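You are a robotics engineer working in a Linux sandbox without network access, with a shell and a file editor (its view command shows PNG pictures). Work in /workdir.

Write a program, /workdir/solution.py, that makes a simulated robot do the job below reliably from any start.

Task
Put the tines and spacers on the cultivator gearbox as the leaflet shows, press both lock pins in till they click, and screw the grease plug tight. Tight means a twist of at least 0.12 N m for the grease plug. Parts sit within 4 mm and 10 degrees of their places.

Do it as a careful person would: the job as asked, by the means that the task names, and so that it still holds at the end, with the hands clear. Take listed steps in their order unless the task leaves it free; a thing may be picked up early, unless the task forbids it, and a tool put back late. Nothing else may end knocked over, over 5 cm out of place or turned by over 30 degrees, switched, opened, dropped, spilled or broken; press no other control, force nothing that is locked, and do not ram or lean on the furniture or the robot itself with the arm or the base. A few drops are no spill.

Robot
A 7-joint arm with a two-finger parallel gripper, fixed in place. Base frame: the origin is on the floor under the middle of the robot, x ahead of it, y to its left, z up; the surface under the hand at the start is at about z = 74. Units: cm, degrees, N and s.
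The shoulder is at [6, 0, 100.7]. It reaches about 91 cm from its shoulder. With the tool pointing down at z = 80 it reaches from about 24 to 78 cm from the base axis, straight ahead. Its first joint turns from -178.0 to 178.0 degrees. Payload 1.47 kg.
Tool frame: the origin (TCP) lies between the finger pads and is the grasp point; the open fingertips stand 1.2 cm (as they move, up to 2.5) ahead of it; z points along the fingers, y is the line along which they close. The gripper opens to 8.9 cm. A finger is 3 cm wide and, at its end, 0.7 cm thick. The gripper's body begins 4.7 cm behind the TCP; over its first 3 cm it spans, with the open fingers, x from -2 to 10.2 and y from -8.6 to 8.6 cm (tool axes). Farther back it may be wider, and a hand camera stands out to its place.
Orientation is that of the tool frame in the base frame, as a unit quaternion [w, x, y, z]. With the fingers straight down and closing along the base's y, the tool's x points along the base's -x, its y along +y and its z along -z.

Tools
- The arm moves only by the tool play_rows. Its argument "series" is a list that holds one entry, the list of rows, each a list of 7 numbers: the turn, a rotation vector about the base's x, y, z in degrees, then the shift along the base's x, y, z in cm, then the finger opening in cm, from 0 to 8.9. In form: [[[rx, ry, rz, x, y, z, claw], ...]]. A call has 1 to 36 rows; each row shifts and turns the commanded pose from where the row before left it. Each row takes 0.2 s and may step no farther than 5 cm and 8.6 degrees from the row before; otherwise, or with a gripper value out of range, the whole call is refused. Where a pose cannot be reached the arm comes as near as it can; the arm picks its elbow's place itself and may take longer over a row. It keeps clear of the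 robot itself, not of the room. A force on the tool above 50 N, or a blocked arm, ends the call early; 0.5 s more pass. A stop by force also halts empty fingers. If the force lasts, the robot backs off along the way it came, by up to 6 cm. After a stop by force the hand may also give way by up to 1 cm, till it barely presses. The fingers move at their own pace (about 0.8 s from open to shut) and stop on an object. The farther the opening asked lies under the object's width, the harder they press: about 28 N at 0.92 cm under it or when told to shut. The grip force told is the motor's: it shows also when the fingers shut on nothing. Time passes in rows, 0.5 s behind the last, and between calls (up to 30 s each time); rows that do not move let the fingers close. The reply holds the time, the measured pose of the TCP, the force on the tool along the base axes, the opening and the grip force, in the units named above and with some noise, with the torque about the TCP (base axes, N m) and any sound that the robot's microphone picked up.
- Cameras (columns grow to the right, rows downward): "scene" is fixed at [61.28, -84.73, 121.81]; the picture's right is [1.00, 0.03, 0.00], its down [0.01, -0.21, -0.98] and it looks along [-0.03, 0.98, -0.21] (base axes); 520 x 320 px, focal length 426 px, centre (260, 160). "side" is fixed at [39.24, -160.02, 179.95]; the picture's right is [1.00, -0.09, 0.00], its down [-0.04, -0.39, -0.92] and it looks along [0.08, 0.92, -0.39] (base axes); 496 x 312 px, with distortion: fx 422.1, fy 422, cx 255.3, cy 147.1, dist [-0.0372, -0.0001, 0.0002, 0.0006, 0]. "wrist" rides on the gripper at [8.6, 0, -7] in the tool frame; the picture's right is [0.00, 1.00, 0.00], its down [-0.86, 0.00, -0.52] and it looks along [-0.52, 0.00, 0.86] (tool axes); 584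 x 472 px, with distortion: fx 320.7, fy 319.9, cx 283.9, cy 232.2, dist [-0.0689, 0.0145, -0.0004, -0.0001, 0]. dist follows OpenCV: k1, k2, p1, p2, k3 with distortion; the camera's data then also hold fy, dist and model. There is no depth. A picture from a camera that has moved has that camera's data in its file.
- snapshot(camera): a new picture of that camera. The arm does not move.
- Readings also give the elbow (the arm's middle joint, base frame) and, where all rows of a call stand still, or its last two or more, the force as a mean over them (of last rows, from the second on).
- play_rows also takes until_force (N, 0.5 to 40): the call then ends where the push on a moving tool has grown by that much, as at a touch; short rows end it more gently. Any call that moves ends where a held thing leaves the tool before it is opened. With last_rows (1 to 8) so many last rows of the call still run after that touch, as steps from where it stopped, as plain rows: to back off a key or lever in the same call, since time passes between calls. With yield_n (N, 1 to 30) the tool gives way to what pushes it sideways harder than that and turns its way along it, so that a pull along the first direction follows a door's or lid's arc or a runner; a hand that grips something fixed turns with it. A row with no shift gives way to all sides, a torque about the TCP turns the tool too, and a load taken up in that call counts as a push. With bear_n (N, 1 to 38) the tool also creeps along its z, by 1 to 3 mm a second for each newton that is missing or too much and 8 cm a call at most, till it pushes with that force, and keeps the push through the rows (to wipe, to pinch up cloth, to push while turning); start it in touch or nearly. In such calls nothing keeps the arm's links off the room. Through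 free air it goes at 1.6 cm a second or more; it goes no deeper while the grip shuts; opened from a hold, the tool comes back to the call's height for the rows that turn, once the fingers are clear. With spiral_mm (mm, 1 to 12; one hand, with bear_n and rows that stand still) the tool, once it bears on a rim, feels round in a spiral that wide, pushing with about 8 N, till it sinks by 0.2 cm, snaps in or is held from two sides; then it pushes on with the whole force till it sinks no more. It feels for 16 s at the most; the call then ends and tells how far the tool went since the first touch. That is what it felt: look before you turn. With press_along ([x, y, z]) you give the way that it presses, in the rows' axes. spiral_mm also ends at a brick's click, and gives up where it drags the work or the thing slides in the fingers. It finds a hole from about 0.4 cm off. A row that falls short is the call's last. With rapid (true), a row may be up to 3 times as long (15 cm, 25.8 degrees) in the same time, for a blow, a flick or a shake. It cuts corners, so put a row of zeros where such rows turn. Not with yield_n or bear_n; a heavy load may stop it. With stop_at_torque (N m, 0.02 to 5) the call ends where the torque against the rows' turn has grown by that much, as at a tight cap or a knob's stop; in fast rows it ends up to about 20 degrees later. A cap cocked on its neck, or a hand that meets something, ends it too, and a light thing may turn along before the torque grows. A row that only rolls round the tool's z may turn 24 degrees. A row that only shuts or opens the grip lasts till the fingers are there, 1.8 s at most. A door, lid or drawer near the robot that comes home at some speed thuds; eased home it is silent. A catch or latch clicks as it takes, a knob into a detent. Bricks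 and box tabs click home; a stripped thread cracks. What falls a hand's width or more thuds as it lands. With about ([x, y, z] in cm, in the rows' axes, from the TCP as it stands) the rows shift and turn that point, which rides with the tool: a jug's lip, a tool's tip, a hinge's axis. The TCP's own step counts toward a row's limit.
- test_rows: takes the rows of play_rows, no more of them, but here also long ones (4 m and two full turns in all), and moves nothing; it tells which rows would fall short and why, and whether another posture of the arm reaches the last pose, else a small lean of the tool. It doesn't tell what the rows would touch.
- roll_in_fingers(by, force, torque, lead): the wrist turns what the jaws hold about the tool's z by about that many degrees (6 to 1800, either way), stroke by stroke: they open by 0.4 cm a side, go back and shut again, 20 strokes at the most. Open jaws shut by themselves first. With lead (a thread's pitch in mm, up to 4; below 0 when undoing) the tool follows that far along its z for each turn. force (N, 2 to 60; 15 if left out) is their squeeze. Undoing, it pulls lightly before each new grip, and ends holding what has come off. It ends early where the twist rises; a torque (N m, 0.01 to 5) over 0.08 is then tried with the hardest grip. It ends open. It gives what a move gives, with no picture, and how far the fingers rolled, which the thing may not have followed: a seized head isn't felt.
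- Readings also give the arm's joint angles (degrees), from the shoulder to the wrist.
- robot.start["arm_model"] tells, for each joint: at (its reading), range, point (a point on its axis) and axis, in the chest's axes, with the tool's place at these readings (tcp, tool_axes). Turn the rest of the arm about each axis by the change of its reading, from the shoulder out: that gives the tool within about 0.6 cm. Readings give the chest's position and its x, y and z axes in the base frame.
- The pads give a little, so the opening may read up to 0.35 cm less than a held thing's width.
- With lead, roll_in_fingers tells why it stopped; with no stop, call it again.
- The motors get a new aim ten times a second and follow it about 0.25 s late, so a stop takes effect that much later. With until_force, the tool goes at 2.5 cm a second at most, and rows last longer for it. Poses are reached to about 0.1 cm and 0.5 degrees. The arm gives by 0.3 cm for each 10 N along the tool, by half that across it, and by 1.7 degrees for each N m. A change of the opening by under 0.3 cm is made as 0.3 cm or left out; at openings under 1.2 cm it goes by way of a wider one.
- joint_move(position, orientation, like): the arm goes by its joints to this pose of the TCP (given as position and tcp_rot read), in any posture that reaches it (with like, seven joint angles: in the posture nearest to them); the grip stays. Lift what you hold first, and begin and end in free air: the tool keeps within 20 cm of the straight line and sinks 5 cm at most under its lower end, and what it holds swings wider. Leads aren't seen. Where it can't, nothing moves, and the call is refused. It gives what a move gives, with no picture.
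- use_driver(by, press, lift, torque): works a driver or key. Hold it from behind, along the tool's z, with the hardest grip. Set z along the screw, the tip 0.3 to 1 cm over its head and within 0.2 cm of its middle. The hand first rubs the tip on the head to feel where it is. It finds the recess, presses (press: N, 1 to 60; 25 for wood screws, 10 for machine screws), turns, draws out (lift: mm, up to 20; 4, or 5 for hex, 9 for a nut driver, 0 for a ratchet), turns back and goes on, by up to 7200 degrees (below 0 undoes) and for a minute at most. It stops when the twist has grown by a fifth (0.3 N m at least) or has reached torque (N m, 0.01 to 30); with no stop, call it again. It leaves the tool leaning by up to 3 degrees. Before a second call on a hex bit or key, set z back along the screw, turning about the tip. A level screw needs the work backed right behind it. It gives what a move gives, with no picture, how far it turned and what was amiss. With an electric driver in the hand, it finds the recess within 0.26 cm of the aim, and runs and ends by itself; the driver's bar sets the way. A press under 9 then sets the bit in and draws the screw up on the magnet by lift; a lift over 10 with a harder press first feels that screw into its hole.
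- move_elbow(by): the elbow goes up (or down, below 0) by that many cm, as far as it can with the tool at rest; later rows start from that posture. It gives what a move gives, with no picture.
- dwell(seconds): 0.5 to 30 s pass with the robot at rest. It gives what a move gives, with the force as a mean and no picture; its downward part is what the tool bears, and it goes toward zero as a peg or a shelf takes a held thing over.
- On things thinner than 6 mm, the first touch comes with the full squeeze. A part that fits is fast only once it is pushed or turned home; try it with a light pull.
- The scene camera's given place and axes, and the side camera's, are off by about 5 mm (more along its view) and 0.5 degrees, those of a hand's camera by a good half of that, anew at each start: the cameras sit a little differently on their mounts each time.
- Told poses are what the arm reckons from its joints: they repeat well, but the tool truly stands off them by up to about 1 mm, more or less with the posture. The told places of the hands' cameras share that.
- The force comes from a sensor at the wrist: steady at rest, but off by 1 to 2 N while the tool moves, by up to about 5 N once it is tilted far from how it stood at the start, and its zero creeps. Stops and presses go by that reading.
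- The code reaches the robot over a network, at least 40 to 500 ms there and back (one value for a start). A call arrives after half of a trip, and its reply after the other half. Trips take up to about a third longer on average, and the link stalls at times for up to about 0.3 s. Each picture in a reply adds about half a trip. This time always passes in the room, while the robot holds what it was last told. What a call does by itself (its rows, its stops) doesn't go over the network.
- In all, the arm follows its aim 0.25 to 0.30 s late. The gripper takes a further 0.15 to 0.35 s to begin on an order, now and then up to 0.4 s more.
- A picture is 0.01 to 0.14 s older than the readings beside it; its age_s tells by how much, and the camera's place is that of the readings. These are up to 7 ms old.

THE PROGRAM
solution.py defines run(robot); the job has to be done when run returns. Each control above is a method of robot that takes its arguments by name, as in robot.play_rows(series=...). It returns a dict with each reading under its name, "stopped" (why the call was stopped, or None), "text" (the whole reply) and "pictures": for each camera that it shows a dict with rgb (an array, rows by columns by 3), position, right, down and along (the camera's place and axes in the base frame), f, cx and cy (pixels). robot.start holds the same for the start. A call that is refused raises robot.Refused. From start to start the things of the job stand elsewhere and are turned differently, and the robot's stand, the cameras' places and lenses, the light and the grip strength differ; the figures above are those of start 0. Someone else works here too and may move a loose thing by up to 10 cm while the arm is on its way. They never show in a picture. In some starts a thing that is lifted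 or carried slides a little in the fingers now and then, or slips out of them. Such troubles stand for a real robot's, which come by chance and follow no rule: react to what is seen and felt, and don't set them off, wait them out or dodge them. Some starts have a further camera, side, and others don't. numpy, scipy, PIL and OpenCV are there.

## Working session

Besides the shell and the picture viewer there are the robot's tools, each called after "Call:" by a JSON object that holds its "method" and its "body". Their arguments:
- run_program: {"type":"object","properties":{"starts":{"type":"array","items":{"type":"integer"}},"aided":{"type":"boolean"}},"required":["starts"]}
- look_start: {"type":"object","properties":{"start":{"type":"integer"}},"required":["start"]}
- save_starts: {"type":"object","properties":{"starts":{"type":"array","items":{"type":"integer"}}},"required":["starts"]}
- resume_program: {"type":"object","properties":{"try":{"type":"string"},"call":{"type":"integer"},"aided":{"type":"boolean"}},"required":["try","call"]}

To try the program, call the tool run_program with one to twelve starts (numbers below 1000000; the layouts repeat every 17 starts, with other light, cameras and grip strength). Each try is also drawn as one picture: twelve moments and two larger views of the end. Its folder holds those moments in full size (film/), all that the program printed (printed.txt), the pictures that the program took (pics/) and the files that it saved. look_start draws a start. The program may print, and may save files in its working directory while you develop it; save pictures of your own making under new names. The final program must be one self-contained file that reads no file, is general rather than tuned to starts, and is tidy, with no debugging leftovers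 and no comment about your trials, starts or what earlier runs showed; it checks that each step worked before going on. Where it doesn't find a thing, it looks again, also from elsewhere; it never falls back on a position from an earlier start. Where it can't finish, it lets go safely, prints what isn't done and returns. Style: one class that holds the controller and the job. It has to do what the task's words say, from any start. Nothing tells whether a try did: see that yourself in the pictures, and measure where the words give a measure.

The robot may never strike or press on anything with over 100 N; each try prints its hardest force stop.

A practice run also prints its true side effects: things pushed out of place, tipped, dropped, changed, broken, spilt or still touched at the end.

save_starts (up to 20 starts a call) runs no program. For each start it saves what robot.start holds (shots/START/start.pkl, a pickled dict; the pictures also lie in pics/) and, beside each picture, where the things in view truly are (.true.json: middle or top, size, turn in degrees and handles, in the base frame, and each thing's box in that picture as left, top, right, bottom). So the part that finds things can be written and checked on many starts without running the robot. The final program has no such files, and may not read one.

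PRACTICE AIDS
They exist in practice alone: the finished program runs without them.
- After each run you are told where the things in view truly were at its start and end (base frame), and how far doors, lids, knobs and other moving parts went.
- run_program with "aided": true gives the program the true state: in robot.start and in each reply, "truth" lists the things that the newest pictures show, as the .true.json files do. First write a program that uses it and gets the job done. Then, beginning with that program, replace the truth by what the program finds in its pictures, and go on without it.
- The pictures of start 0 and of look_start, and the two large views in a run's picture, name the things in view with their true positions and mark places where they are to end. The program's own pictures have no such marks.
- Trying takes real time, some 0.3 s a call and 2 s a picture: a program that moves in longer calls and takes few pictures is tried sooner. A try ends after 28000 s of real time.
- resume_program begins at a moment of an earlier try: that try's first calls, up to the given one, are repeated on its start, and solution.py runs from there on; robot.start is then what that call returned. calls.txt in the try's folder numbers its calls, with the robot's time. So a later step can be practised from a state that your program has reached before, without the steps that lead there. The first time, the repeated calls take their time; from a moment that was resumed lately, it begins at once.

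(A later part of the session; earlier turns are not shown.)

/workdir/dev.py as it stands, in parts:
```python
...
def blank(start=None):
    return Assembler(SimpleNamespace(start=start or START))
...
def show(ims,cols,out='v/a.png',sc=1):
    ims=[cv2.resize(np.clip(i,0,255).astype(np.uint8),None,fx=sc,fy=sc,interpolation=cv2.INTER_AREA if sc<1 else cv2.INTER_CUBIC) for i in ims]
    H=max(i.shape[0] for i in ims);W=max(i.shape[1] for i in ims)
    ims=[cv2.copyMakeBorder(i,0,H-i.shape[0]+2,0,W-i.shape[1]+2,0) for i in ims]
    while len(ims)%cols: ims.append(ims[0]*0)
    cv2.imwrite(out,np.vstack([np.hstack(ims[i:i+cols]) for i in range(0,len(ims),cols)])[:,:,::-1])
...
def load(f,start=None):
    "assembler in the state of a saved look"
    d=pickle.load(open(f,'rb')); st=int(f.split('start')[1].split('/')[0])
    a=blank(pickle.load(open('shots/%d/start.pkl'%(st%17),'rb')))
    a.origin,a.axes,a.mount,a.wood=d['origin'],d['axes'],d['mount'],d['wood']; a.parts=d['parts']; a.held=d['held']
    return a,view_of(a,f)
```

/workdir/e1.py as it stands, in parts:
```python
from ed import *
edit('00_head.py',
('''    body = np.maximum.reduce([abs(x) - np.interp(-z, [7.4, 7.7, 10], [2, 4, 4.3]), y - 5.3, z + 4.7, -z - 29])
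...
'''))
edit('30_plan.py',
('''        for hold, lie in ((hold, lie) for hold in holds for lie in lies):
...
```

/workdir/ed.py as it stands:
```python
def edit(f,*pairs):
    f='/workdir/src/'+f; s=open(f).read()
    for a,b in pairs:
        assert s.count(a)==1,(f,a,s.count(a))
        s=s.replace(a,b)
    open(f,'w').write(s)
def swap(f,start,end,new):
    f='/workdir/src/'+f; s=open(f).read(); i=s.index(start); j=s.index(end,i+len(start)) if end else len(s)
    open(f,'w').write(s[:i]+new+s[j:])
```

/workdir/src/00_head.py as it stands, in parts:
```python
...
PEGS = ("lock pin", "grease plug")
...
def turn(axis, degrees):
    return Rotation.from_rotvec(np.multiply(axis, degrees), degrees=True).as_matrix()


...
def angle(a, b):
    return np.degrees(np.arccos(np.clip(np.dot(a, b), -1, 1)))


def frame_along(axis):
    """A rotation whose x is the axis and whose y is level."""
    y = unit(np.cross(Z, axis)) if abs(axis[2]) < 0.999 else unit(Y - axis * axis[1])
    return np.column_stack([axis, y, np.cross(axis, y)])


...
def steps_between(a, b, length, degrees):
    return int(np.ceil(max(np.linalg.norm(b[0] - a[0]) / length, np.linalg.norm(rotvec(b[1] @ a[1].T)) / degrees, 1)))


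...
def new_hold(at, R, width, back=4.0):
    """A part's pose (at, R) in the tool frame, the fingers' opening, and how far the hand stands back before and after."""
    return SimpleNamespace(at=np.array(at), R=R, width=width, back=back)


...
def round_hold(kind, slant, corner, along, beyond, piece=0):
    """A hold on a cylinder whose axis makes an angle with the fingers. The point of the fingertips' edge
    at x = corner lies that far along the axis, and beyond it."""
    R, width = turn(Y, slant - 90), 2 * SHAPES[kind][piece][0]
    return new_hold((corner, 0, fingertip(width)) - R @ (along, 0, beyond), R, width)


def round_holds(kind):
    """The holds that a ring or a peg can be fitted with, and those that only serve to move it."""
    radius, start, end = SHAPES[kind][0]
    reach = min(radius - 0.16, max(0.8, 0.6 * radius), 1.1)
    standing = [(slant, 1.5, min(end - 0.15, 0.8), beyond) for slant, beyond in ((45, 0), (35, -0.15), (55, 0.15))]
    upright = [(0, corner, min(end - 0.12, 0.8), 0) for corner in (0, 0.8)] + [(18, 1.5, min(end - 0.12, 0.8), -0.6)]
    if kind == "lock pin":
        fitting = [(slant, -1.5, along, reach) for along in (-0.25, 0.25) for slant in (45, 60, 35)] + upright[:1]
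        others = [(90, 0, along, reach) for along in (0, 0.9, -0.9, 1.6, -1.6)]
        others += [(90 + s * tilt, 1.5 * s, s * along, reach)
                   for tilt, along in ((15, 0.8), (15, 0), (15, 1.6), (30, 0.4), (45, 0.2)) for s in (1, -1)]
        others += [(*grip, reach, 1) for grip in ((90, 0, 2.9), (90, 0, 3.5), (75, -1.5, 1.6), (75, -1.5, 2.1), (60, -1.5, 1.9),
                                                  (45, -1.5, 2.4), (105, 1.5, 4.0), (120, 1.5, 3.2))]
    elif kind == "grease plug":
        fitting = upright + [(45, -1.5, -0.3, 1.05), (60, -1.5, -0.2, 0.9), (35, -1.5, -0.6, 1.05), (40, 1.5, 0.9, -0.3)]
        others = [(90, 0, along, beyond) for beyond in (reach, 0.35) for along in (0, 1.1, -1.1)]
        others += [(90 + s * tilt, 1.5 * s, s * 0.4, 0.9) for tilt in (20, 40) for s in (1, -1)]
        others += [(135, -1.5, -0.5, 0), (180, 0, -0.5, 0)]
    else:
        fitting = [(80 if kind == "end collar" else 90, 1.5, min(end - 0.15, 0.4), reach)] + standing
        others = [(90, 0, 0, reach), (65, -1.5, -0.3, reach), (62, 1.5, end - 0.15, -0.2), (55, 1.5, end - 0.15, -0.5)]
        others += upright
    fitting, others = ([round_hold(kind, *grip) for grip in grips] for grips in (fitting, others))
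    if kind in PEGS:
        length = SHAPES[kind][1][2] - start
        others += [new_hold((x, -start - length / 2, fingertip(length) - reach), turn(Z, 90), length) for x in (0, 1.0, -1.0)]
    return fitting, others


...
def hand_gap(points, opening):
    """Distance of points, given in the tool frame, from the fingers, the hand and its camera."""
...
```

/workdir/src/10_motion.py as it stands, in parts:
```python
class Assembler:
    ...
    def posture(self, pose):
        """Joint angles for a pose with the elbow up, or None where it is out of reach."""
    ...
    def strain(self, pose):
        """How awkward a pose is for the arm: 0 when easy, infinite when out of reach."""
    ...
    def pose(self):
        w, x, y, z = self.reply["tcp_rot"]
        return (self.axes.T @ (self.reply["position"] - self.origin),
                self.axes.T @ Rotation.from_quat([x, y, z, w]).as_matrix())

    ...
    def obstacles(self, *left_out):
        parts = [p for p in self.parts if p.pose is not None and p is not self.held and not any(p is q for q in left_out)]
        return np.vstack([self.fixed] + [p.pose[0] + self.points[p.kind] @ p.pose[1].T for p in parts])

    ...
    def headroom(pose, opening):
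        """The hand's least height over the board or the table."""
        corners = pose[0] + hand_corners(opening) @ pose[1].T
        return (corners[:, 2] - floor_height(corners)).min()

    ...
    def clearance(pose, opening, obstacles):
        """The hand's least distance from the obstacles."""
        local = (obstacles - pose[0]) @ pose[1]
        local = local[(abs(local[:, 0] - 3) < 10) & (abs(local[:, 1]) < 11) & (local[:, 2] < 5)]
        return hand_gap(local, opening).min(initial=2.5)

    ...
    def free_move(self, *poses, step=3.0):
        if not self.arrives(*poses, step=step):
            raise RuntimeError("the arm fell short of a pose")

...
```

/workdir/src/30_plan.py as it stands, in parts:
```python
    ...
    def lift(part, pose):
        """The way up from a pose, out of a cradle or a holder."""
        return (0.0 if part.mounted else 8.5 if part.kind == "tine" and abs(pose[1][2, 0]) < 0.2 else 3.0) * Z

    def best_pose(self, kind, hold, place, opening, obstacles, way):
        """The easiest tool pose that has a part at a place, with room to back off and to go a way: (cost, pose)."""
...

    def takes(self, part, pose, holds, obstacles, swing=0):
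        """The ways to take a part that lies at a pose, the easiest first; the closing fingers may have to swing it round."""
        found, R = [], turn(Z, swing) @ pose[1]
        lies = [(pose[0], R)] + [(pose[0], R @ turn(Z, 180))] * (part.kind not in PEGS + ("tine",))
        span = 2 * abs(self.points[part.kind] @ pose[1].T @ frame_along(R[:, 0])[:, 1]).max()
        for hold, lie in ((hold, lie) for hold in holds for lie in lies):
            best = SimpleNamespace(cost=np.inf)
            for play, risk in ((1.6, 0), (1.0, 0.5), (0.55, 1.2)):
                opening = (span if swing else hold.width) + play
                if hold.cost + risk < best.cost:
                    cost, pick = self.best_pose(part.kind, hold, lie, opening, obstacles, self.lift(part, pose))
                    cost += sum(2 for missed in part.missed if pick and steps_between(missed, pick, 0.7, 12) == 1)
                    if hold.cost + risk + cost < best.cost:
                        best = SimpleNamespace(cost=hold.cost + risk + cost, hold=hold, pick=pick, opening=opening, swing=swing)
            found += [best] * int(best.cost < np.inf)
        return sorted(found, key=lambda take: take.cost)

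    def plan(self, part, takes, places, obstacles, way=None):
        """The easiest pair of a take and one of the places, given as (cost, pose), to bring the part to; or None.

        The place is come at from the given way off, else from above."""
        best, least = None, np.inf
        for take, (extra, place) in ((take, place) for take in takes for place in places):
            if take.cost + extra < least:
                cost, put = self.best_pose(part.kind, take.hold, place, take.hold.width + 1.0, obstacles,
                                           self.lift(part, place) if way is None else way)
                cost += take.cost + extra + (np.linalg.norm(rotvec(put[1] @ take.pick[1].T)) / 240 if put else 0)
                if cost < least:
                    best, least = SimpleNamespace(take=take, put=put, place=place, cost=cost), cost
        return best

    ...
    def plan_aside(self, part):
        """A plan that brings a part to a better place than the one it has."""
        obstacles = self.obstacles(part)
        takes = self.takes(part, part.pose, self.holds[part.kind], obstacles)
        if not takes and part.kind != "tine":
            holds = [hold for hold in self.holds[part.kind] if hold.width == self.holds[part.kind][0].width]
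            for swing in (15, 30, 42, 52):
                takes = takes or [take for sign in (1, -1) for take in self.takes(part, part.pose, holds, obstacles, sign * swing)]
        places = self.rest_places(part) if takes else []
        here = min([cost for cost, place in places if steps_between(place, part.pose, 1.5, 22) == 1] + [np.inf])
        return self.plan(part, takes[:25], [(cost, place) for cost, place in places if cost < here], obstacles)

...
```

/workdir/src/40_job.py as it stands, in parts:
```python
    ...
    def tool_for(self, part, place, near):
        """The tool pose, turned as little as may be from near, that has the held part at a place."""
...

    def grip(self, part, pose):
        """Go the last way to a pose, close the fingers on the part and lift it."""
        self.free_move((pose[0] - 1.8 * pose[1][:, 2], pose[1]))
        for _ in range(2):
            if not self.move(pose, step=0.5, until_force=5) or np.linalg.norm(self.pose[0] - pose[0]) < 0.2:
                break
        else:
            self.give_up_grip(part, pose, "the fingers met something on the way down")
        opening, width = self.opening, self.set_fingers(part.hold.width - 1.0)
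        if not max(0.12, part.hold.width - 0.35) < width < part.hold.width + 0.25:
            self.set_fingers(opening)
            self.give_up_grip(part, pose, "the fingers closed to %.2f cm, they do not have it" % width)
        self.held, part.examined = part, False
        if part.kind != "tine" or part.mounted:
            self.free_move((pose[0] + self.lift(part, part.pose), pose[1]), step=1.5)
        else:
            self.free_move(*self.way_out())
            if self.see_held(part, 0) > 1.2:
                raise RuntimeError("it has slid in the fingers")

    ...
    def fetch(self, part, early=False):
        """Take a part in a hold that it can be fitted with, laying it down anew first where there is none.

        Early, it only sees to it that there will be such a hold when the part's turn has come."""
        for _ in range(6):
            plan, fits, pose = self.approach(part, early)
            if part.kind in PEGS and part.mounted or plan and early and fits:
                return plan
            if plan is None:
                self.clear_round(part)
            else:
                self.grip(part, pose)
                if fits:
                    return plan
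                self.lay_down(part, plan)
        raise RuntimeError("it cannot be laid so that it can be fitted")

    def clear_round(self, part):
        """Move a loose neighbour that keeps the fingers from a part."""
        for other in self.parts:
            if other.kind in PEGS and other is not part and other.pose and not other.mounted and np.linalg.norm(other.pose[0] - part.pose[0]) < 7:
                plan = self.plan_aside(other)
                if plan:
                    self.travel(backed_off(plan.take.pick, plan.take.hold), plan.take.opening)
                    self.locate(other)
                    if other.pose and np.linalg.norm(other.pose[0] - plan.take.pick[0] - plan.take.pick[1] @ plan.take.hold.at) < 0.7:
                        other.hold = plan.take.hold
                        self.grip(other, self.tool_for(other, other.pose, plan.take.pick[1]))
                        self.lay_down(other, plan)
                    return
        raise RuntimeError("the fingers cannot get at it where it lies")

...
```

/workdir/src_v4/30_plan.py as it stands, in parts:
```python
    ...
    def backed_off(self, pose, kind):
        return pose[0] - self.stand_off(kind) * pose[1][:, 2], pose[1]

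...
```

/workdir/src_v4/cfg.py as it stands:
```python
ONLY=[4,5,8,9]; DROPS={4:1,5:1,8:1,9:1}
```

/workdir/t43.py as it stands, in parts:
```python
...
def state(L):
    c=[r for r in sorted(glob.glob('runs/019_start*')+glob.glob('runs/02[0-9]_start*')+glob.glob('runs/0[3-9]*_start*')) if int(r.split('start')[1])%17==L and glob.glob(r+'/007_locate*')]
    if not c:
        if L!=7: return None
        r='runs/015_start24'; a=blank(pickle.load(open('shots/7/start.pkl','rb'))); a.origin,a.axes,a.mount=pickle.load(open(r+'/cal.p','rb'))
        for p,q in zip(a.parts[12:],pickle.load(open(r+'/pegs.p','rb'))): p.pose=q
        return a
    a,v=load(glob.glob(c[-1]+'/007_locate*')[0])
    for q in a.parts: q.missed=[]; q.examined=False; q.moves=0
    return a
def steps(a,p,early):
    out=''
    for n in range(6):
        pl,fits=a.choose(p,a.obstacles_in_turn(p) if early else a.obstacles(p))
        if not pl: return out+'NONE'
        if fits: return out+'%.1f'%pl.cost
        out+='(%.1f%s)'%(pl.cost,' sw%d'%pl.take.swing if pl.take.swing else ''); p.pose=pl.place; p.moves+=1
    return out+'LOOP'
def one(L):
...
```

```bash
cd /workdir && cat src/stub.py src/cfg.py dev.py ed.py
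```

```text
import pickle,traceback,copy
np.set_printoptions(suppress=True,linewidth=200,precision=2)
ONLY=[]; DROPS={}; SEED=0
NAMES={'star tine':'tine'}
MID={'lock pin':1.1,'grease plug':0.45}
def things(r):
    t=r.get('truth') or []; return t['things'] if isinstance(t,dict) else t
class Dev(Assembler):
    n=0; tag='first'; truth=[]
    def note(s,tag,part=None):
        p,R=s.pose; up=-R[:,2]
        print('%4.0f'%s.reply['time_s'],part.name if part else '',tag,'c',s.held_pose()[0] if s.held else p,'l%.0f h%.0f'%(angle(up,Z),np.degrees(np.arctan2(R[1,0]+R[0,1],R[0,0]-R[1,1]))),'w',s.reply['width'],'j',np.round(s.reply['joint angles']).astype(int)[2:],file=LOG,flush=True)
    def call(s,control,**k):
        if control!='snapshot' and control!='play_rows': s.note(control)
        try: r=super().call(control,**k)
        finally:
            st=s.reply['stopped']
            if st and (('until_force' not in k) or 'left' in st or 'limit' in st or k['until_force']>30) or 'spiral_mm' in k or control=='roll_in_fingers': s.note('STOP '+str(st)[:150]+' F%s'%s.force.round(1)+str(s.reply.get('heard','')))
            elif s.reply.get('heard') and 'heard' in s.reply['text']: s.note('heard '+str(s.reply['heard']))
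        return r
    def new_view(s,r):
        v=super().new_view(r); s.n+=1; s.truth=[]; yaw=rotvec(s.axes)[2]
        for t in things(r):
            k=NAMES.get(t['name'],t['name'])
            if k in SHAPES: s.truth.append((k,s.axes.T@(np.array(t['centre'])-s.origin),turn(Z,t['yaw']-yaw)@turn(X,-t['tilt'])@Z,t))
        pickle.dump(dict(pic=r['pictures']['wrist'],pose=s.pose,origin=s.origin,axes=s.axes,mount=s.mount,wood=s.wood,truth=s.truth,width=s.reply['width'],held=s.held,parts=s.parts,joints=s.reply['joint angles']),open('%03d_%s.pkl'%(s.n,s.tag.replace(' ','_')),'wb'))
        return v
    def err(s,part,q):
        c=[t for t in s.truth if t[0]==part.kind]
        if not c or q is None: return ''
        m=q[0]+MID.get(part.kind,0)*q[1][:,0]; t=min(c,key=lambda t:np.linalg.norm(t[1]-m))
        return 'err mm%s tilt %.0f/%d'%(((m-t[1])*10).round().astype(int),angle(q[1][:,0],Z),t[3]['tilt'])
    def match_plate(s,*a):
        s.tag='survey'; return super().match_plate(*a)
    def survey(s):
        super().survey(); s.note('mount %s'%s.mount)
        for p in s.parts[12:]: print('   ',p.name,p.pose[0],p.pose[1][:,0],file=LOG)
    def check_board(s):
        o=s.origin; super().check_board(); s.note('board checked %s'%(s.origin-o))
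    def calibrate(s,v):
        r=super().calibrate(v); print('    sightings',r,s.origin,rotvec(s.axes)[2],file=LOG); return r
    def locate(s,part):
        s.tag='locate '+part.name; b=part.pose; super().locate(part)
        s.note('#%d located %s '%(s.n,'NONE' if part.pose is None else (part.pose[0]-b[0]).round(1))+s.err(part,part.pose),part)
    def search(s,part):
        s.tag='search '+part.name; s.note('search',part); super().search(part)
    def examine(s,part,pose):
        t=s.tag; s.tag='examine '+part.name; r=super().examine(part,pose); s.tag=t
        s.note('#%d examined %s %s '%(s.n,pose[0],(part.pose[0],part.pose[1][:,0]) if r else 'no')+s.err(part,part.pose),part); return r
    def see_held(s,part,least):
        s.tag='held '+part.name; h=part.hold; q=s.held_pose(); r=super().see_held(part,least)
        s.note('#%d held '%s.n+s.err(part,q)+(' CHANGED %s %s '%(part.hold.at-h.at,rotvec(part.hold.R@h.R.T).round())+s.err(part,s.held_pose()) if r>0.3 else ' -> '+s.err(part,s.held_pose()) if r else ''),part); return r
    def choose(s,part,ob):
        pl,f=super().choose(part,ob)
        if part.kind in PEGS or part.moves or not f or not pl or pl.cost>3: print('    plan',part.name,f,pl and '%.1f/%.1f w%.1f o%.1f sl%.0f sw%d'%(pl.take.cost,pl.cost,pl.take.hold.width,pl.take.opening,angle(pl.take.hold.R[:,0],Z),pl.take.swing),pl and pl.place[0],file=LOG)
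        return pl,f
    def let_go(s):
        s.note('let go',s.held); super().let_go()
    def persist(s,part,step,*a):
        if ONLY and [q is part for q in s.parts].index(True) not in ONLY: return
        def logged(*a):
            try: return step(*a)
            except RuntimeError as e: s.note('TROUBLE '+str(e),part); raise
        try: return super().persist(part,logged,*a)
        except RuntimeError:
            if not DROPS: raise
    def travel(s,goal,opening=None):
        p=s.held
        if p and not p.mounted and DROPS.get([q is p for q in s.parts].index(True),0)>getattr(p,'dropped',0):
            p.dropped=getattr(p,'dropped',0)+1
            ps=[s.pose]+s.way_to(goal); ps=[q for a,b in zip(ps,ps[1:]) if np.linalg.norm(a[0]-b[0])>1e-6 or abs(a[1]-b[1]).max()>1e-6 for q in between(a,b,steps_between(a,b,3,7.5))]
            ps=ps[:16]; k=RNG.integers(0,len(ps)); ps=[s.pose]+ps[:k+3]
            rows=[[*s.axes@rotvec(b[1]@a[1].T),*s.axes@(b[0]-a[0]),s.opening if n<k else min(8.9,p.hold.width+1.2)] for n,(a,b) in enumerate(zip(ps,ps[1:]))]
            s.held=None; s.opening=min(8.9,p.hold.width+1.2); s.call('play_rows',series=[np.array(rows).tolist()]); s.rest(3)
            q=ps[min(k+1,len(ps)-1)]; p.pose,p.last=None,(q[0]+q[1]@p.hold.at,q[1]@p.hold.R)
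            raise RuntimeError('INJECTED drop at %s'%p.last[0])
        return super().travel(goal,opening)
def run(robot):
    global RNG
    RNG=np.random.default_rng(SEED+int(abs(robot.start['position'][0])*1000))
    global LOG
    LOG=open('log.txt','w')
    Dev(robot).run()
ONLY=[]; DROPS={}
import os,sys,glob,pickle,time,json
os.chdir('/workdir')
exec(''.join(open(f).read() for f in sorted(glob.glob('src/[0-9]*.py'))))
np.set_printoptions(suppress=True,linewidth=200,precision=2)
START=pickle.load(open('shots/0/start.pkl','rb'))
def blank(start=None):
    return Assembler(SimpleNamespace(start=start or START))
def reply_of(d):
    p=d['origin']+d['axes']@d['pose'][0]; x,y,z,w=Rotation.from_matrix(d['axes']@d['pose'][1]).as_quat()
    return dict(position=p,tcp_rot=[w,x,y,z],width=d['width'],pictures=dict(wrist=d['pic']))
def view_of(a,f):
    d=pickle.load(open(f,'rb')); a.reply=reply_of(d); v=a.new_view(a.reply); v.d=d; v.f=f; return v
def show(ims,cols,out='v/a.png',sc=1):
    ims=[cv2.resize(np.clip(i,0,255).astype(np.uint8),None,fx=sc,fy=sc,interpolation=cv2.INTER_AREA if sc<1 else cv2.INTER_CUBIC) for i in ims]
    H=max(i.shape[0] for i in ims);W=max(i.shape[1] for i in ims)
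    ims=[cv2.copyMakeBorder(i,0,H-i.shape[0]+2,0,W-i.shape[1]+2,0) for i in ims]
    while len(ims)%cols: ims.append(ims[0]*0)
    cv2.imwrite(out,np.vstack([np.hstack(ims[i:i+cols]) for i in range(0,len(ims),cols)])[:,:,::-1])
def outline(im,mask,col=(0,255,0)):
    im=im.copy(); im[cv2.morphologyEx(np.uint8(mask>0),cv2.MORPH_GRADIENT,np.ones((2,2)))>0]=col; return im
def calibrated(run):
    a=blank(); a.origin,a.axes,a.mount=pickle.load(open(run+'/cal.p','rb')); return a
def truth(a,v):
    out=[]
    for k,c,ax,t in v.d['truth']:
        out.append((k,a.axes.T@(np.array(t['centre'])-a.origin),a.axes.T@v.d['axes']@ax))
    return out
MID={'lock pin':1.1,'grease plug':0.45}
def wins(a,views,part,pos):
    return a.windows(views,part,pos)
def win_image(a,w,kind,pose,ref=None):
    S=4*w.size; sc=w.focal[0]/w.view.focal[0]; warp=np.column_stack([np.eye(2)*sc,w.centre-w.view.centre*sc])
    im=np.clip(cv2.warpAffine(w.view.rgb,warp,(S,S),flags=cv2.INTER_CUBIC)*1.3,0,255)
    ev=np.zeros((S,S,3),np.float32); V=np.atleast_3d(cv2.resize(w.votes,(S,S))); ev[:]=(V[...,:1]+1)*127
    if V.shape[2]>1: ev[...,2]=(V[...,1]+1)*127
    for p,col in ((ref,(255,0,255)),(pose,(0,255,0))):
        if p is not None:
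            m=cv2.resize(a.draw(w,kind,p).sum(2),(S,S))>0.5; im=outline(im,m,col); ev=outline(ev,m,col)
    return cv2.resize(np.hstack([im,ev])[::-1,::-1],(400,200),interpolation=cv2.INTER_AREA)
def true_pose(a,v,kind,near):
    c=[t for t in truth(a,v) if t[0]==kind]
    if not c: return None
    k,c,ax=min(c,key=lambda t:np.linalg.norm(t[1]-near[0]))
    if kind=='tine': return c,near[1]
    if ax@near[1][:,0]<0: ax=-ax
    return c-MID.get(kind,0)*ax,frame_along(ax)
def load(f,start=None):
    "assembler in the state of a saved look"
    d=pickle.load(open(f,'rb')); st=int(f.split('start')[1].split('/')[0])
    a=blank(pickle.load(open('shots/%d/start.pkl'%(st%17),'rb')))
    a.origin,a.axes,a.mount,a.wood=d['origin'],d['axes'],d['mount'],d['wood']; a.parts=d['parts']; a.held=d['held']
    return a,view_of(a,f)
def edit(f,*pairs):
    f='/workdir/src/'+f; s=open(f).read()
    for a,b in pairs:
        assert s.count(a)==1,(f,a,s.count(a))
        s=s.replace(a,b)
    open(f,'w').write(s)
def swap(f,start,end,new):
    f='/workdir/src/'+f; s=open(f).read(); i=s.index(start); j=s.index(end,i+len(start)) if end else len(s)
    open(f,'w').write(s[:i]+new+s[j:])
```

```bash
cd /workdir && export OMP_NUM_THREADS=1 && python - <<'E'
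s=open('t43.py').read()
old=s[s.index("    a,v=load(glob"):s.index("def steps")]
new='''    b,v=load(glob.glob(c[-1]+'/007_locate*')[0])
    a=blank(pickle.load(open('shots/%d/start.pkl'%L,'rb'))); a.origin,a.axes,a.mount=b.origin,b.axes,b.mount
    for p,q in zip(a.parts[12:],b.parts[12:]): p.pose=q.pose
    return a
'''
open('t43.py','w').write(s.replace(old,new))
E
time python t43.py
```

```text
L 0 pegs (1.6)2.0 (2.3)3.5 0.2 | 0.4 0.4 1.9 2.4 0.5 5.2 1.7 1.7 0.7 4.7 1.8 2.6
L 1 pegs (5.0)1.6 (2.4)1.5 0.2 | 0.4 0.4 1.9 2.4 0.7 1.6 1.7 1.7 0.8 5.0 1.8 2.6
L 2 pegs (2.2)2.0 2.1 0.1 | 0.4 0.4 1.9 2.4 0.4 0.9 1.7 1.7 0.4 4.9 1.8 2.1
L 3 pegs (3.6)3.3 (2.9)2.0 0.3 | 0.4 0.4 1.9 2.4 0.4 0.4 1.7 1.3 0.5 0.4 1.8 1.8
L 4 pegs (5.2)3.3 (6.3)1.7 0.1 | 0.4 0.4 1.9 2.4 0.5 0.4 1.7 1.3 1.0 0.7 1.8 1.8
L 5 pegs (3.0)3.3 1.5 0.0 | 0.4 0.4 1.9 2.4 1.1 0.7 1.5 1.7 5.3 1.1 2.5 1.8
L 6 pegs (3.4)2.0 (1.5)3.1 0.2 | 0.4 0.4 1.9 2.4 0.7 0.4 1.7 1.3 1.4 0.7 1.8 1.8
L 7 pegs NONE (2.3)1.9 0.7 | 0.4 0.4 1.9 2.4 0.7 1.6 1.7 1.7 0.8 5.0 1.8 2.6
L 8 pegs (4.5)3.3 (5.6)2.0 0.7 | 0.5 0.4 2.0 2.4 0.4 0.7 1.7 1.3 0.4 4.3 1.8 2.5
L 9 pegs 4.1 (3.2)1.8 2.4 | 0.6 0.4 2.1 2.4 0.4 0.4 1.7 1.3 0.4 0.4 1.8 1.8
L10 pegs 3.9 (2.4)3.3 0.6 | 0.7 0.4 2.1 2.4 0.4 0.4 1.8 1.3 0.4 0.7 1.8 1.8
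L11 pegs (3.3)2.2 (6.5)3.3 1.4 | 0.7 0.4 2.1 2.4 0.4 0.4 1.8 1.3 0.4 0.7 1.8 1.8
L12 pegs 3.6 (3.2)3.1 (2.4)4.2 | 0.4 0.4 1.9 2.4 1.1 0.7 1.5 1.7 5.4 1.1 2.5 1.8
L13 pegs 2.9 6.5 1.3 | 0.4 0.4 1.9 2.4 0.6 5.2 1.7 1.7 0.7 4.7 1.8 2.6
L14 pegs 3.7 2.8 0.0 | 0.4 0.4 1.9 2.4 0.9 0.8 1.6 1.7 1.7 1.5 1.8 1.8
L15 pegs 2.3 (3.1)3.3 0.1 | 0.4 0.4 1.9 2.4 1.2 0.4 1.5 1.3 4.7 0.7 2.6 1.8
L16 pegs (1.7)3.0 2.4 0.2 | 0.4 0.4 1.9 2.4 0.4 0.9 1.7 1.7 0.4 4.9 1.8 2.1
real	2m37.191s
user	4m47.400s
sys	0m0.329s
```

```bash
cd /workdir && cat t11.py; cat t45.py | head -50; ls runs | tr '\n' ' '; ls runs/015_start24 | head -40
```

```text
from t43 import *
a=state(7)
p=a.parts[12]
ob=a.obstacles(p); rows=[]
for swing in (0,20,-20,45,-45,60,-60):
  for h in a.holds[p.kind]:
    if swing and h.width>2: continue
    for spin in range(0,360,10):
        R=turn(Z,swing)@p.pose[1]@turn(X,spin)@h.R.T; pose=(p.pose[0]-R@h.at,R); lean=angle(-R[:,2],Z); o=h.width+0.55+abs(swing)/22
        if lean<80 and a.headroom(pose,o)>0.05:
            j=a.posture(pose)
            if j is not None:
                local=(ob-pose[0])@R; g=hand_gap(local,o); k=g.argmin()
                rows.append((g[k],'sw%d w%.1f'%(swing,h.width),'up',-R[:,2],'cam',R[:,0],'c %.1f'%g[k],ob[k].round(1),local[k].round(1),j.round()))
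print(len(rows))
for r in sorted(rows,key=lambda r:-r[0])[:14]: print(*r[1:])
print('free reach map: fingertip at pin; best j4 over headings, and clearance')
for ux in (0,.2,.4,.6,.75):
    s=''
    for uy in (0,-.15,-.3,-.45,-.6):
        if ux*ux+uy*uy>0.85: continue
        up=np.array([ux,uy,np.sqrt(1-ux*ux-uy*uy)]); best=(-9,0,0)
        for hd in range(0,360,15):
            R=turn(unit(np.cross(Z,up)+1e-9),angle(Z,up))@hand(hd); pose=(p.pose[0]+1.2*X+2.5*up,R); j=a.posture(pose)
            if j is not None and j[3]>36: best=max(best,(round(a.clearance(pose,0,ob),1),round(j[3]),hd))
        s+='%-22s'%str(best).replace('np.float64','')
    print(ux,s)
from t43 import *
a=state(5)
for p in a.parts[12:]: steps(a,p,True)
for p in a.parts[:2]: p.pose=(p.seat,np.eye(3)); p.mounted=True
p=a.parts[2]; p.pose=(np.array([5,-14,0.83]),frame_along(-Z)); ob=a.obstacles(p); print([q.pose[0] for q in a.parts[12:]])
print([(round(angle(h.R[:,0],Z)),h.fitting) for h in a.holds[p.kind]])
for t in a.takes(p,p.pose,a.holds[p.kind],ob):
    h=t.hold; out=[]
    for name,place,way in (('seat',(p.seat,frame_along(p.way)),p.mouth-p.way-p.seat),('lie',(np.array([5,-14,1.38]),turn(Z,90)),3*Z)):
        best=None
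        for spin in range(0,360,10):
            R=place[1]@turn(X,spin)@h.R.T; pose=(place[0]-R@h.at,R); lean=angle(-R[:,2],Z)
            if lean<=66:
                o=h.width+1; r=(round(min(a.headroom(pose,o),a.clearance(pose,o,ob)),2),round(min(a.clearance((pose[0]+k*way,R),o,ob) for k in (.3,.6,1)),2),round(lean))
                if best is None or min(r[:2])>min(best[:2]): best=r
        out.append((name,best))
    print(round(t.cost,1),round(angle(h.R[:,0],Z)),h.at,h.fitting,str(out).replace('np.float64',''))
003_start0 004_start0 005_start10 005_start7 005_start9 006_start9 007_start0 008_start9 009_start9 010_start9 011_start9 012_start0 012_start9 013_start0 014_start0 014_start1 014_start2 015_start18 015_start20 015_start21 015_start22 015_start23 015_start24 015_start25 015_start28 015_start29 015_start30 015_start32 015_start33 016_start10 016_start11 016_start15 016_start2 016_start3 016_start5 016_start6 016_start8 017_start0 017_start1 017_start12 017_start6 018_start0 019_start1 019_start12 019_start4 019_start6 020_start12 020_start4 021_start0 021_start2 021_start5 022_start10 022_start2 022_start3 022_start5 022_start8 022_start9 023_start10 024_start10 024_start11 024_start12 024_start13 025_start10 025_start11 025_start12 025_start13 025_start14 025_start15 025_start16 026_start10 027_start27 028_start27 029_start12 029_start29 001_survey.pkl
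002_survey.pkl
003_survey.pkl
004_survey.pkl
005_survey.pkl
006_near.pkl
007_near.pkl
008_near.pkl
cal.p
calls.txt
film
film.png
pegs.p
pics
printed.txt
solution.py
start.pkl
```

```bash
cd /workdir && export OMP_NUM_THREADS=1 && python - <<'E'
from dev import *
ims=[pickle.load(open('runs/015_start24/%s.pkl'%n,'rb'))['pic']['rgb'][::-1,::-1] for n in ('001_survey','004_survey','005_survey','006_near')]
show(ims,2,sc=1)
E
python t11.py
```

```text
134
sw60 w1.3 up [ 0.49 -0.1   0.87] cam [ 0.85 -0.17 -0.5 ] c 0.3 [ 1.4 14.   0. ] [ 1.8 -2.5  2.5] [41. 80.  8. 26. 23. 71. 92.]
sw60 w1.3 up [ 0.49 -0.1   0.87] cam [ 0.85 -0.17 -0.5 ] c 0.3 [ 1.8 14.   0. ] [ 1.6 -2.6  2.6] [41. 78.  8. 28. 23. 70. 91.]
sw60 w1.3 up [ 0.49 -0.1   0.87] cam [ 0.85 -0.17 -0.5 ] c 0.2 [ 1.8 14.   0. ] [ 1.7 -2.6  2.5] [41. 78.  8. 28. 23. 70. 91.]
sw-60 w0.5 up [-0.65 -0.37  0.66] cam [0.28 0.69 0.66] c 0.1 [ 0.6 14.   0. ] [-1.6 -1.9  1.6] [ 67.  78. -15.  36. -38.  62.  70.]
sw45 w1.3 up [ 0.45 -0.22  0.87] cam [ 0.78 -0.38 -0.5 ] c 0.0 [ 1.6  7.6 15.2] [ -4.3   3.2 -11.5] [ 40.  63.  10.  57.  24.  49. 100.]
sw45 w1.3 up [ 0.45 -0.22  0.87] cam [ 0.78 -0.38 -0.5 ] c -0.1 [ 1.6  7.6 15.2] [ -4.2   3.2 -11.6] [ 40.  63.  10.  57.  24.  50. 100.]
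sw-45 w0.5 up [-0.63 -0.48  0.61] cam [-0.    0.79  0.61] c -0.2 [-0.2 14.   0. ] [-1.3 -2.1  1.3] [ 70.  72. -18.  51. -44.  51.  62.]
sw45 w1.3 up [ 0.45 -0.22  0.87] cam [ 0.78 -0.38 -0.5 ] c -0.4 [ 1.6  7.6 15.2] [ -3.8   3.2 -11.8] [ 40.  64.  10.  56.  24.  50. 101.]
sw60 w1.3 up [ 0.8  -0.16  0.57] cam [-0.56  0.11  0.82] c -0.6 [ 1.3  7.5 14.6] [ 9.8 -3.9 -6.5] [  32.   83.   15.   30.   42.   73. -105.]
sw60 w1.3 up [ 0.8  -0.16  0.57] cam [-0.56  0.11  0.82] c -0.6 [ 1.3  7.9 14.8] [ 9.8 -3.5 -7. ] [  32.   83.   15.   30.   42.   72. -105.]
sw-60 w0.5 up [-0.56 -0.45  0.7 ] cam [0.37 0.61 0.7 ] c -1.2 [-2.4  4.2 10.5] [ -1.7   4.1 -11.6] [ 68.  67. -17.  57. -39.  46.  81.]
sw-45 w0.5 up [-0.53 -0.53  0.66] cam [0.1  0.74 0.66] c -1.4 [-2.4  4.2 11. ] [ -1.7   3.8 -12. ] [ 70.  65. -19.  63. -43.  39.  69.]
sw45 w1.3 up [ 0.45 -0.22  0.87] cam [-0.78  0.38  0.5 ] c -1.4 [-0.1  8.6 14.6] [  5.2  -3.1 -10.4] [ 40.  64.  10.  56.  24.  50. -79.]
sw45 w0.5 up [ 0.45 -0.22  0.87] cam [-0.78  0.38  0.5 ] c -1.5 [ 1.6  8.  15.5] [  2.6  -2.8 -12.8] [ 42.  67.  10.  51.  23.  51. -77.]
free reach map: fingertip at pin; best j4 over headings, and clearance
0 (-9, 0, 0)            ((-3.3), 46, 210)     ((-4.0), 69, 180)     ((-4.0), 83, 180)     ((-4.2), 92, 180)     
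0.2 (-9, 0, 0)            ((-0.6), 49, 15)      ((-1.2), 70, 15)      ((-1.7), 83, 30)      ((-3.3), 93, 285)     
0.4 (-9, 0, 0)            ((1.5), 48, 0)        ((0.9), 69, 45)       ((-0.7), 82, 285)     ((-3.4), 90, 285)     
0.6 (-9, 0, 0)            ((1.2), 42, 135)      ((1.0), 65, 105)      ((-1.6), 77, 285)     ((-4.1), 84, 285)     
0.75 (-9, 0, 0)            (-9, 0, 0)            ((0.1), 59, 105)      ((-2.6), 72, 45)      
```

View /workdir/v/a.png

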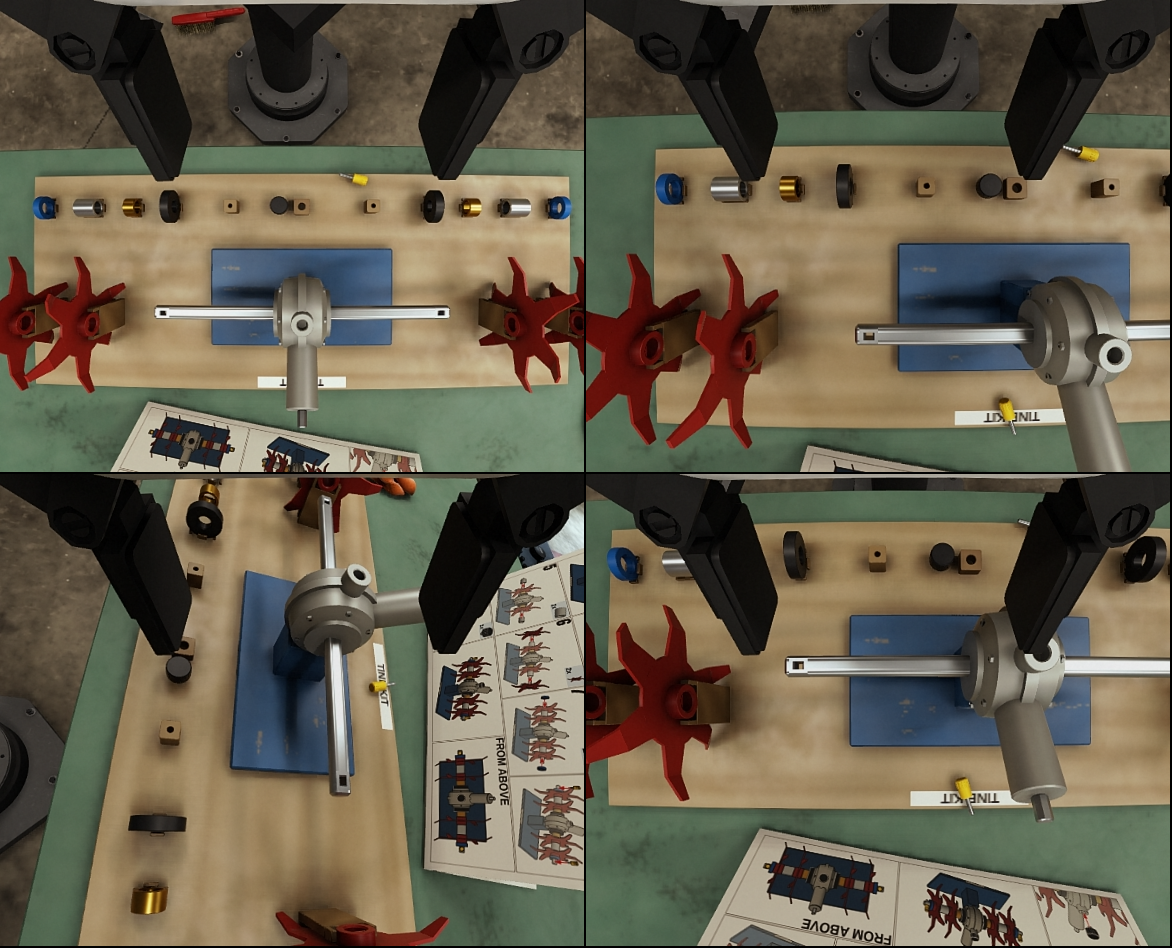

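```bash
cd /workdir && export OMP_NUM_THREADS=1 && cat > t47.py <<'E'
from t43 import *
a=state(7); p=a.parts[12]; ob=a.obstacles(p); print(p.pose[0],p.pose[1][:,0])
for slant in (50,55,60,65,70):
  s=''
  for swing in (30,35,40,45,50,55,60):
    h=round_hold(p.kind,slant,-1.5,0.0,0.47); best=None
    for flip in (np.eye(3),turn(Z,180)):
      for spin in range(0,360,5):
        R=turn(Z,swing)@p.pose[1]@turn(X,spin)@(flip@h.R).T; pose=(p.pose[0]-R@flip@h.at,R); lean=angle(-R[:,2],Z)
        for o in (3.2,):
          if lean<66 and a.headroom(pose,o)>0.0:
            j=a.posture(pose)
            if j is not None and j[3]>30:
                r=(round(hand_gap((ob[ob[:,2]>0.1]-pose[0])@R,o).min(),1),round(j[3]),round(a.headroom(pose,o),2),int(flip[0,0]))
                if best is None or r>best: best=r
    s+='%-24s'%str(best).replace('np.float64','')
  print(slant,s)
E
python t47.py
```

```text
[ 0.87 11.51  0.63] [-0.32  0.95  0.  ]
50 ((-2.0), 76, (0.19), 1) ((-2.0), 72, (0.19), 1) ((-1.9), 68, (0.19), 1) ((-1.8), 63, (0.19), 1) ((-1.7), 56, (0.19), 1) ((-1.6), 48, (0.19), 1) ((-1.5), 34, (0.19), 1) 
55 ((-0.8), 73, (0.19), -1)((-0.3), 69, (0.19), -1)((0.2), 65, (0.19), -1) ((0.4), 60, (0.19), -1) ((0.6), 54, (0.19), -1) ((0.7), 46, (0.19), -1) ((0.7), 31, (0.19), -1) 
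60 ((-1.4), 69, (0.19), 1) ((-0.9), 65, (0.19), -1)((-0.5), 61, (0.19), -1)((-0.2), 56, (0.19), -1)((0.1), 50, (0.19), -1) ((0.4), 42, (0.19), -1) None                    
65 ((-2.2), 63, (0.19), 1) ((-1.8), 60, (0.19), 1) ((-1.5), 56, (0.19), 1) ((-1.2), 51, (0.19), 1) ((-0.9), 45, (0.19), -1)((-0.6), 36, (0.19), -1)None                    
70 ((-3.0), 56, (0.19), 1) ((-2.7), 52, (0.19), 1) ((-2.4), 49, (0.19), 1) ((-2.1), 44, (0.19), 1) ((-1.8), 37, (0.19), 1) None                    None                    
```

```bash
cd /workdir && export OMP_NUM_THREADS=1 && python - <<'E'
from ed import *
edit('00_head.py',("((15, 0.8), (15, 0), (15, 1.6), (30, 0.4), (45, 0.2))","((15, 0.8), (15, 0), (15, 1.6), (30, 0.4), (45, 0.2), (23, 0.2), (35, 0.1), (40, 0.1), (52, 0.1))"))
E
cat > t48.py <<'E'
from t43 import *
a=state(7); p=a.parts[12]; ob=a.obstacles(p)
holds=[h for h in a.holds[p.kind] if abs(h.width-1.27)<0.01]
for sw in (30,42,47,52):
    t=time.time()
    T=a.takes(p,p.pose,holds,ob,sw); print(sw,time.time()-t,[(round(t.cost,1),round(angle(t.hold.R[:,0],Z)),round(t.opening,1)) for t in T])
h=[h for h in holds if abs(angle(h.R[:,0],Z)-55)<1]
for hh in h:
  for sw in (42,52):
    R=turn(Z,sw)@p.pose[1]@hh.R.T
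    for spin in (0,180):
        R=turn(Z,sw)@p.pose[1]@turn(X,spin)@hh.R.T; pose=(p.pose[0]-R@hh.at,R)
        if R[2,2]<0:
            for o in (3,5.5): print(sw,o,[(round(a.clearance((pose[0]+d,R),o,ob),1),round(a.strain((pose[0]+d,R)),1)) for d in (0*Z,1*Z,3*Z,-2*R[:,2],-4*R[:,2])],a.headroom(pose,o))
E
python t48.py | sed 's/np.float64//g'
```

```text
30 0.5226287841796875 []
42 0.7828609943389893 []
47 0.7848224639892578 []
52 0.8086316585540771 []
42 3 [((-1.7), 0.0), ((-1.9), 0.0), ((-2.5), 0.0), ((-2.5), 0.0), ((-2.3), 0.0)] 0.17519288755948903
42 5.5 [((-1.7), 0.0), ((-1.9), 0.0), ((-2.5), 0.0), ((-2.5), 0.0), ((-2.3), 0.0)] 0.410820144508238
52 3 [((-1.6), (0.3)), ((-2.0), (0.3)), ((-2.5), (0.3)), ((-2.4), (0.2)), ((-2.1), (0.1))] 0.17519288755948903
52 5.5 [((-1.6), (0.3)), ((-2.0), (0.3)), ((-2.5), (0.3)), ((-2.4), (0.2)), ((-2.1), (0.1))] 0.410820144508238
42 3 [((0.3), 0.0), ((0.1), 0.0), ((-0.7), 0.0), ((-0.0), 0.0), ((-0.9), 0.0)] 0.17519288755948903
42 5.5 [((-0.4), 0.0), ((-0.8), 0.0), ((-0.9), 0.0), ((-1.2), 0.0), ((-1.2), 0.0)] 0.410820144508238
52 3 [((0.4), (0.3)), ((0.7), (0.3)), ((-0.1), (0.3)), ((0.7), (0.2)), ((0.5), (0.1))] 0.17519288755948903
52 5.5 [((-0.2), (0.3)), ((-0.5), (0.3)), ((-0.5), (0.3)), ((-0.4), (0.2)), ((-0.4), (0.1))] 0.410820144508238
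```

```bash
cd /workdir && export OMP_NUM_THREADS=1 && python - <<'E'
from ed import *
swap('30_plan.py','    def takes(self','    def plan(self','''    def takes(self, part, pose, holds, obstacles, swing=0):
        """The ways to take a part that lies at a pose, the easiest first.

        With a swing, the fingers close on it askew by that angle, and leave the way they came."""
        found, R, way = [], turn(Z, swing) @ pose[1], self.lift(part, pose) * (not swing)
        lies = [(pose[0], R)] + [(pose[0], R @ turn(Z, 180))] * (part.kind not in PEGS + ("tine",))
        span = np.ptp(self.pieces[part.kind][0] @ pose[1].T @ frame_along(R[:, 0])[:, 1])
        itself = pose[0] + self.points[part.kind] @ pose[1].T
        for hold, lie in ((hold, lie) for hold in holds for lie in lies):
            best = SimpleNamespace(cost=np.inf)
            for play, risk in ((1.6, 0), (1.0, 0.5), (0.55, 1.2)):
                opening = (span if swing else hold.width) + play
                if hold.cost + risk < best.cost:
                    cost, pick = self.best_pose(part.kind, hold, lie, opening, obstacles, way)
                    cost += sum(2 for missed in part.missed if pick and steps_between(missed, pick, 0.7, 12) == 1)
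                    if hold.cost + risk + cost < best.cost and not (swing and self.clearance(pick, opening, itself) < 0.1):
                        best = SimpleNamespace(cost=hold.cost + risk + cost, hold=hold, pick=pick, opening=opening, swing=swing)
            found += [best] * int(best.cost < np.inf)
        return sorted(found, key=lambda take: take.cost)

''')
edit('30_plan.py',("for swing in (15, 30, 42, 52):","for swing in (2, 15, 30, 40, 47, 53):"))
edit('40_job.py',("def grip(self, part, pose):\n        \"\"\"Go the last way to a pose, close the fingers on the part and lift it.\"\"\"",
 "def grip(self, part, pose, askew):\n        \"\"\"Go the last way to a pose, close the fingers on the part and lift it. Taken askew, it may stay so.\"\"\""),
("""        if not max(0.12, part.hold.width - 0.35) < width < part.hold.width + 0.25:
""","""        if askew and part.hold.width + 0.25 < width < opening - 0.3:
            part.hold = new_hold((part.pose[0] - pose[0]) @ pose[1], pose[1].T @ part.pose[1], width)
        if not max(0.12, part.hold.width - 0.35) < width < part.hold.width + 0.25:
"""),
("""        if part.kind != "tine" or part.mounted:
            self.free_move((pose[0] + self.lift""","""        if askew:
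            self.free_move(backed_off(pose, part.hold), step=1.5)
        elif part.kind != "tine" or part.mounted:
            self.free_move((pose[0] + self.lift"""),
("self.grip(part, pose)\n","self.grip(part, pose, plan.take.swing)\n"),
("self.grip(other, self.tool_for(other, other.pose, plan.take.pick[1]))","self.grip(other, self.tool_for(other, other.pose, plan.take.pick[1]), plan.take.swing)"))
E
python t48.py | sed 's/np.float64//g' | head -4; python - <<'E'
from t43 import *
t=time.time(); print(one(7),time.time()-t)
E
```

```text
30 0.7630577087402344 []
42 0.8690903186798096 []
47 0.8948793411254883 []
52 0.8330137729644775 [((2.5), 60, (3.9)), ((3.3), 55, (3.9)), ((3.3), 60, (3.9))]
L 7 pegs (3.8 sw53)3.6 (2.4)3.7 0.7 | 0.4 0.4 1.9 2.4 0.7 1.6 1.7 1.7 0.8 5.0 1.8 2.6 32.45021915435791
```

```bash
cd /workdir && echo "ONLY=[12]; DROPS={}" > src/cfg.py && ./mk.sh src/stub.py src/cfg.py
```

```text
(no output)
```

Call:
{"method": "run_program", "body": {"starts": [7,24], "aided": true}}

```text
start 7: the program ran to its end; ended at 125 s after 64 calls; force stops 0; side effects: none; picture: runs/030_start7/film.png
truly, at the start (base frame, cm): dust cap middle [22.0, 55.2, 77.3], turned -135.0 degrees; short spacer middle [17.7, 59.4, 76.3], turned -135.0 degrees; star tine middle [26.5, 72.4, 82.7], turned 45.0 degrees; long spacer middle [13.0, 64.2, 76.3], turned -135.0 degrees; star tine middle [20.1, 78.8, 82.7], turned 45.0 degrees; end collar middle [8.3, 68.8, 76.7], turned -135.0 degrees; dust cap middle [48.1, 29.0, 77.3], turned -135.0 degrees; short spacer middle [52.4, 24.8, 76.3], turned -135.0 degrees; star tine middle [65.4, 33.5, 82.7], turned 45.0 degrees; long spacer middle [57.1, 20.1, 76.3], turned -135.0 degrees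; star tine middle [71.7, 27.2, 82.7], turned 45.0 degrees; end collar middle [61.8, 15.4, 76.7], turned -135.0 degrees; lock pin middle [26.7, 44.3, 75.6], turned 29.0 degrees; lock pin middle [53.4, 59.7, 75.6], turned -27.0 degrees; grease plug middle [37.2, 39.7, 76.1], turned 114.0 degrees
truly, at the end (base frame, cm): dust cap middle [22.0, 55.2, 77.3], turned -135.0 degrees; short spacer middle [17.7, 59.4, 76.3], turned -135.0 degrees; star tine middle [26.5, 72.4, 82.7], turned 45.0 degrees; long spacer middle [13.0, 64.2, 76.3], turned -135.0 degrees; star tine middle [20.1, 78.8, 82.7], turned 45.0 degrees; end collar middle [8.3, 68.8, 76.7], turned -135.0 degrees; dust cap middle [48.1, 29.0, 77.3], turned -135.0 degrees; short spacer middle [52.4, 24.8, 76.3], turned -135.0 degrees; star tine middle [65.4, 33.5, 82.7], turned 45.0 degrees; long spacer middle [57.1, 20.1, 76.3], turned -135.0 degrees; star tine middle [71.7, 27.2, 82.7], turned 45.0 degrees; end collar middle [61.8, 15.4, 76.7], turned -135.0 degrees; lock pin middle [26.7, 44.3, 75.6], turned 29.0 degrees; lock pin middle [55.2, 40.3, 86.5], turned -83.0 degrees; grease plug middle [37.2, 39.7, 76.1], turned 114.0 degrees; cultivator gearbox middle [45.3, 52.4, 83.6], turned -45.0 degrees
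All parts are on, both pins clicked and the plug is tight.

start 24: the program ran to its end; ended at 136 s after 66 calls; force stops 0; side effects: none; picture: runs/030_start24/film.png
truly, at the start (base frame, cm): dust cap middle [22.0, 55.2, 77.3], turned -135.0 degrees; short spacer middle [17.7, 59.4, 76.3], turned -135.0 degrees; star tine middle [26.4, 72.4, 82.7], turned 45.0 degrees; long spacer middle [13.0, 64.2, 76.3], turned -135.0 degrees; star tine middle [20.1, 78.8, 82.7], turned 45.0 degrees; end collar middle [8.3, 68.9, 76.7], turned -135.0 degrees; dust cap middle [48.1, 29.1, 77.3], turned -135.0 degrees; short spacer middle [52.4, 24.8, 76.3], turned -135.0 degrees; star tine middle [65.4, 33.6, 82.7], turned 45.0 degrees; long spacer middle [57.1, 20.1, 76.3], turned -135.0 degrees; star tine middle [71.7, 27.2, 82.7], turned 45.0 degrees; end collar middle [61.8, 15.4, 76.7], turned -135.0 degrees; lock pin middle [26.7, 44.3, 75.6], turned 29.0 degrees; lock pin middle [53.4, 59.8, 75.6], turned -27.0 degrees; grease plug middle [37.2, 39.8, 76.1], turned 114.0 degrees
truly, at the end (base frame, cm): dust cap middle [22.0, 55.2, 77.3], turned -135.0 degrees; short spacer middle [17.7, 59.4, 76.3], turned -135.0 degrees; star tine middle [26.4, 72.4, 82.7], turned 45.0 degrees; long spacer middle [13.0, 64.2, 76.3], turned -135.0 degrees; star tine middle [20.1, 78.8, 82.7], turned 45.0 degrees; end collar middle [8.3, 68.9, 76.7], turned -135.0 degrees; dust cap middle [48.1, 29.1, 77.3], turned -135.0 degrees; short spacer middle [52.4, 24.8, 76.3], turned -135.0 degrees; star tine middle [65.4, 33.6, 82.7], turned 45.0 degrees; long spacer middle [57.1, 20.1, 76.3], turned -135.0 degrees; star tine middle [71.7, 27.2,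 82.7], turned 45.0 degrees; end collar middle [61.8, 15.4, 76.7], turned -135.0 degrees; lock pin middle [26.7, 44.3, 75.6], turned 29.0 degrees; lock pin middle [55.2, 40.4, 86.5], turned -86.0 degrees; grease plug middle [37.2, 39.8, 76.1], turned 114.0 degrees; cultivator gearbox middle [45.2, 52.4, 83.6], turned -45.0 degrees
All parts are on, both pins clicked and the plug is tight.
```

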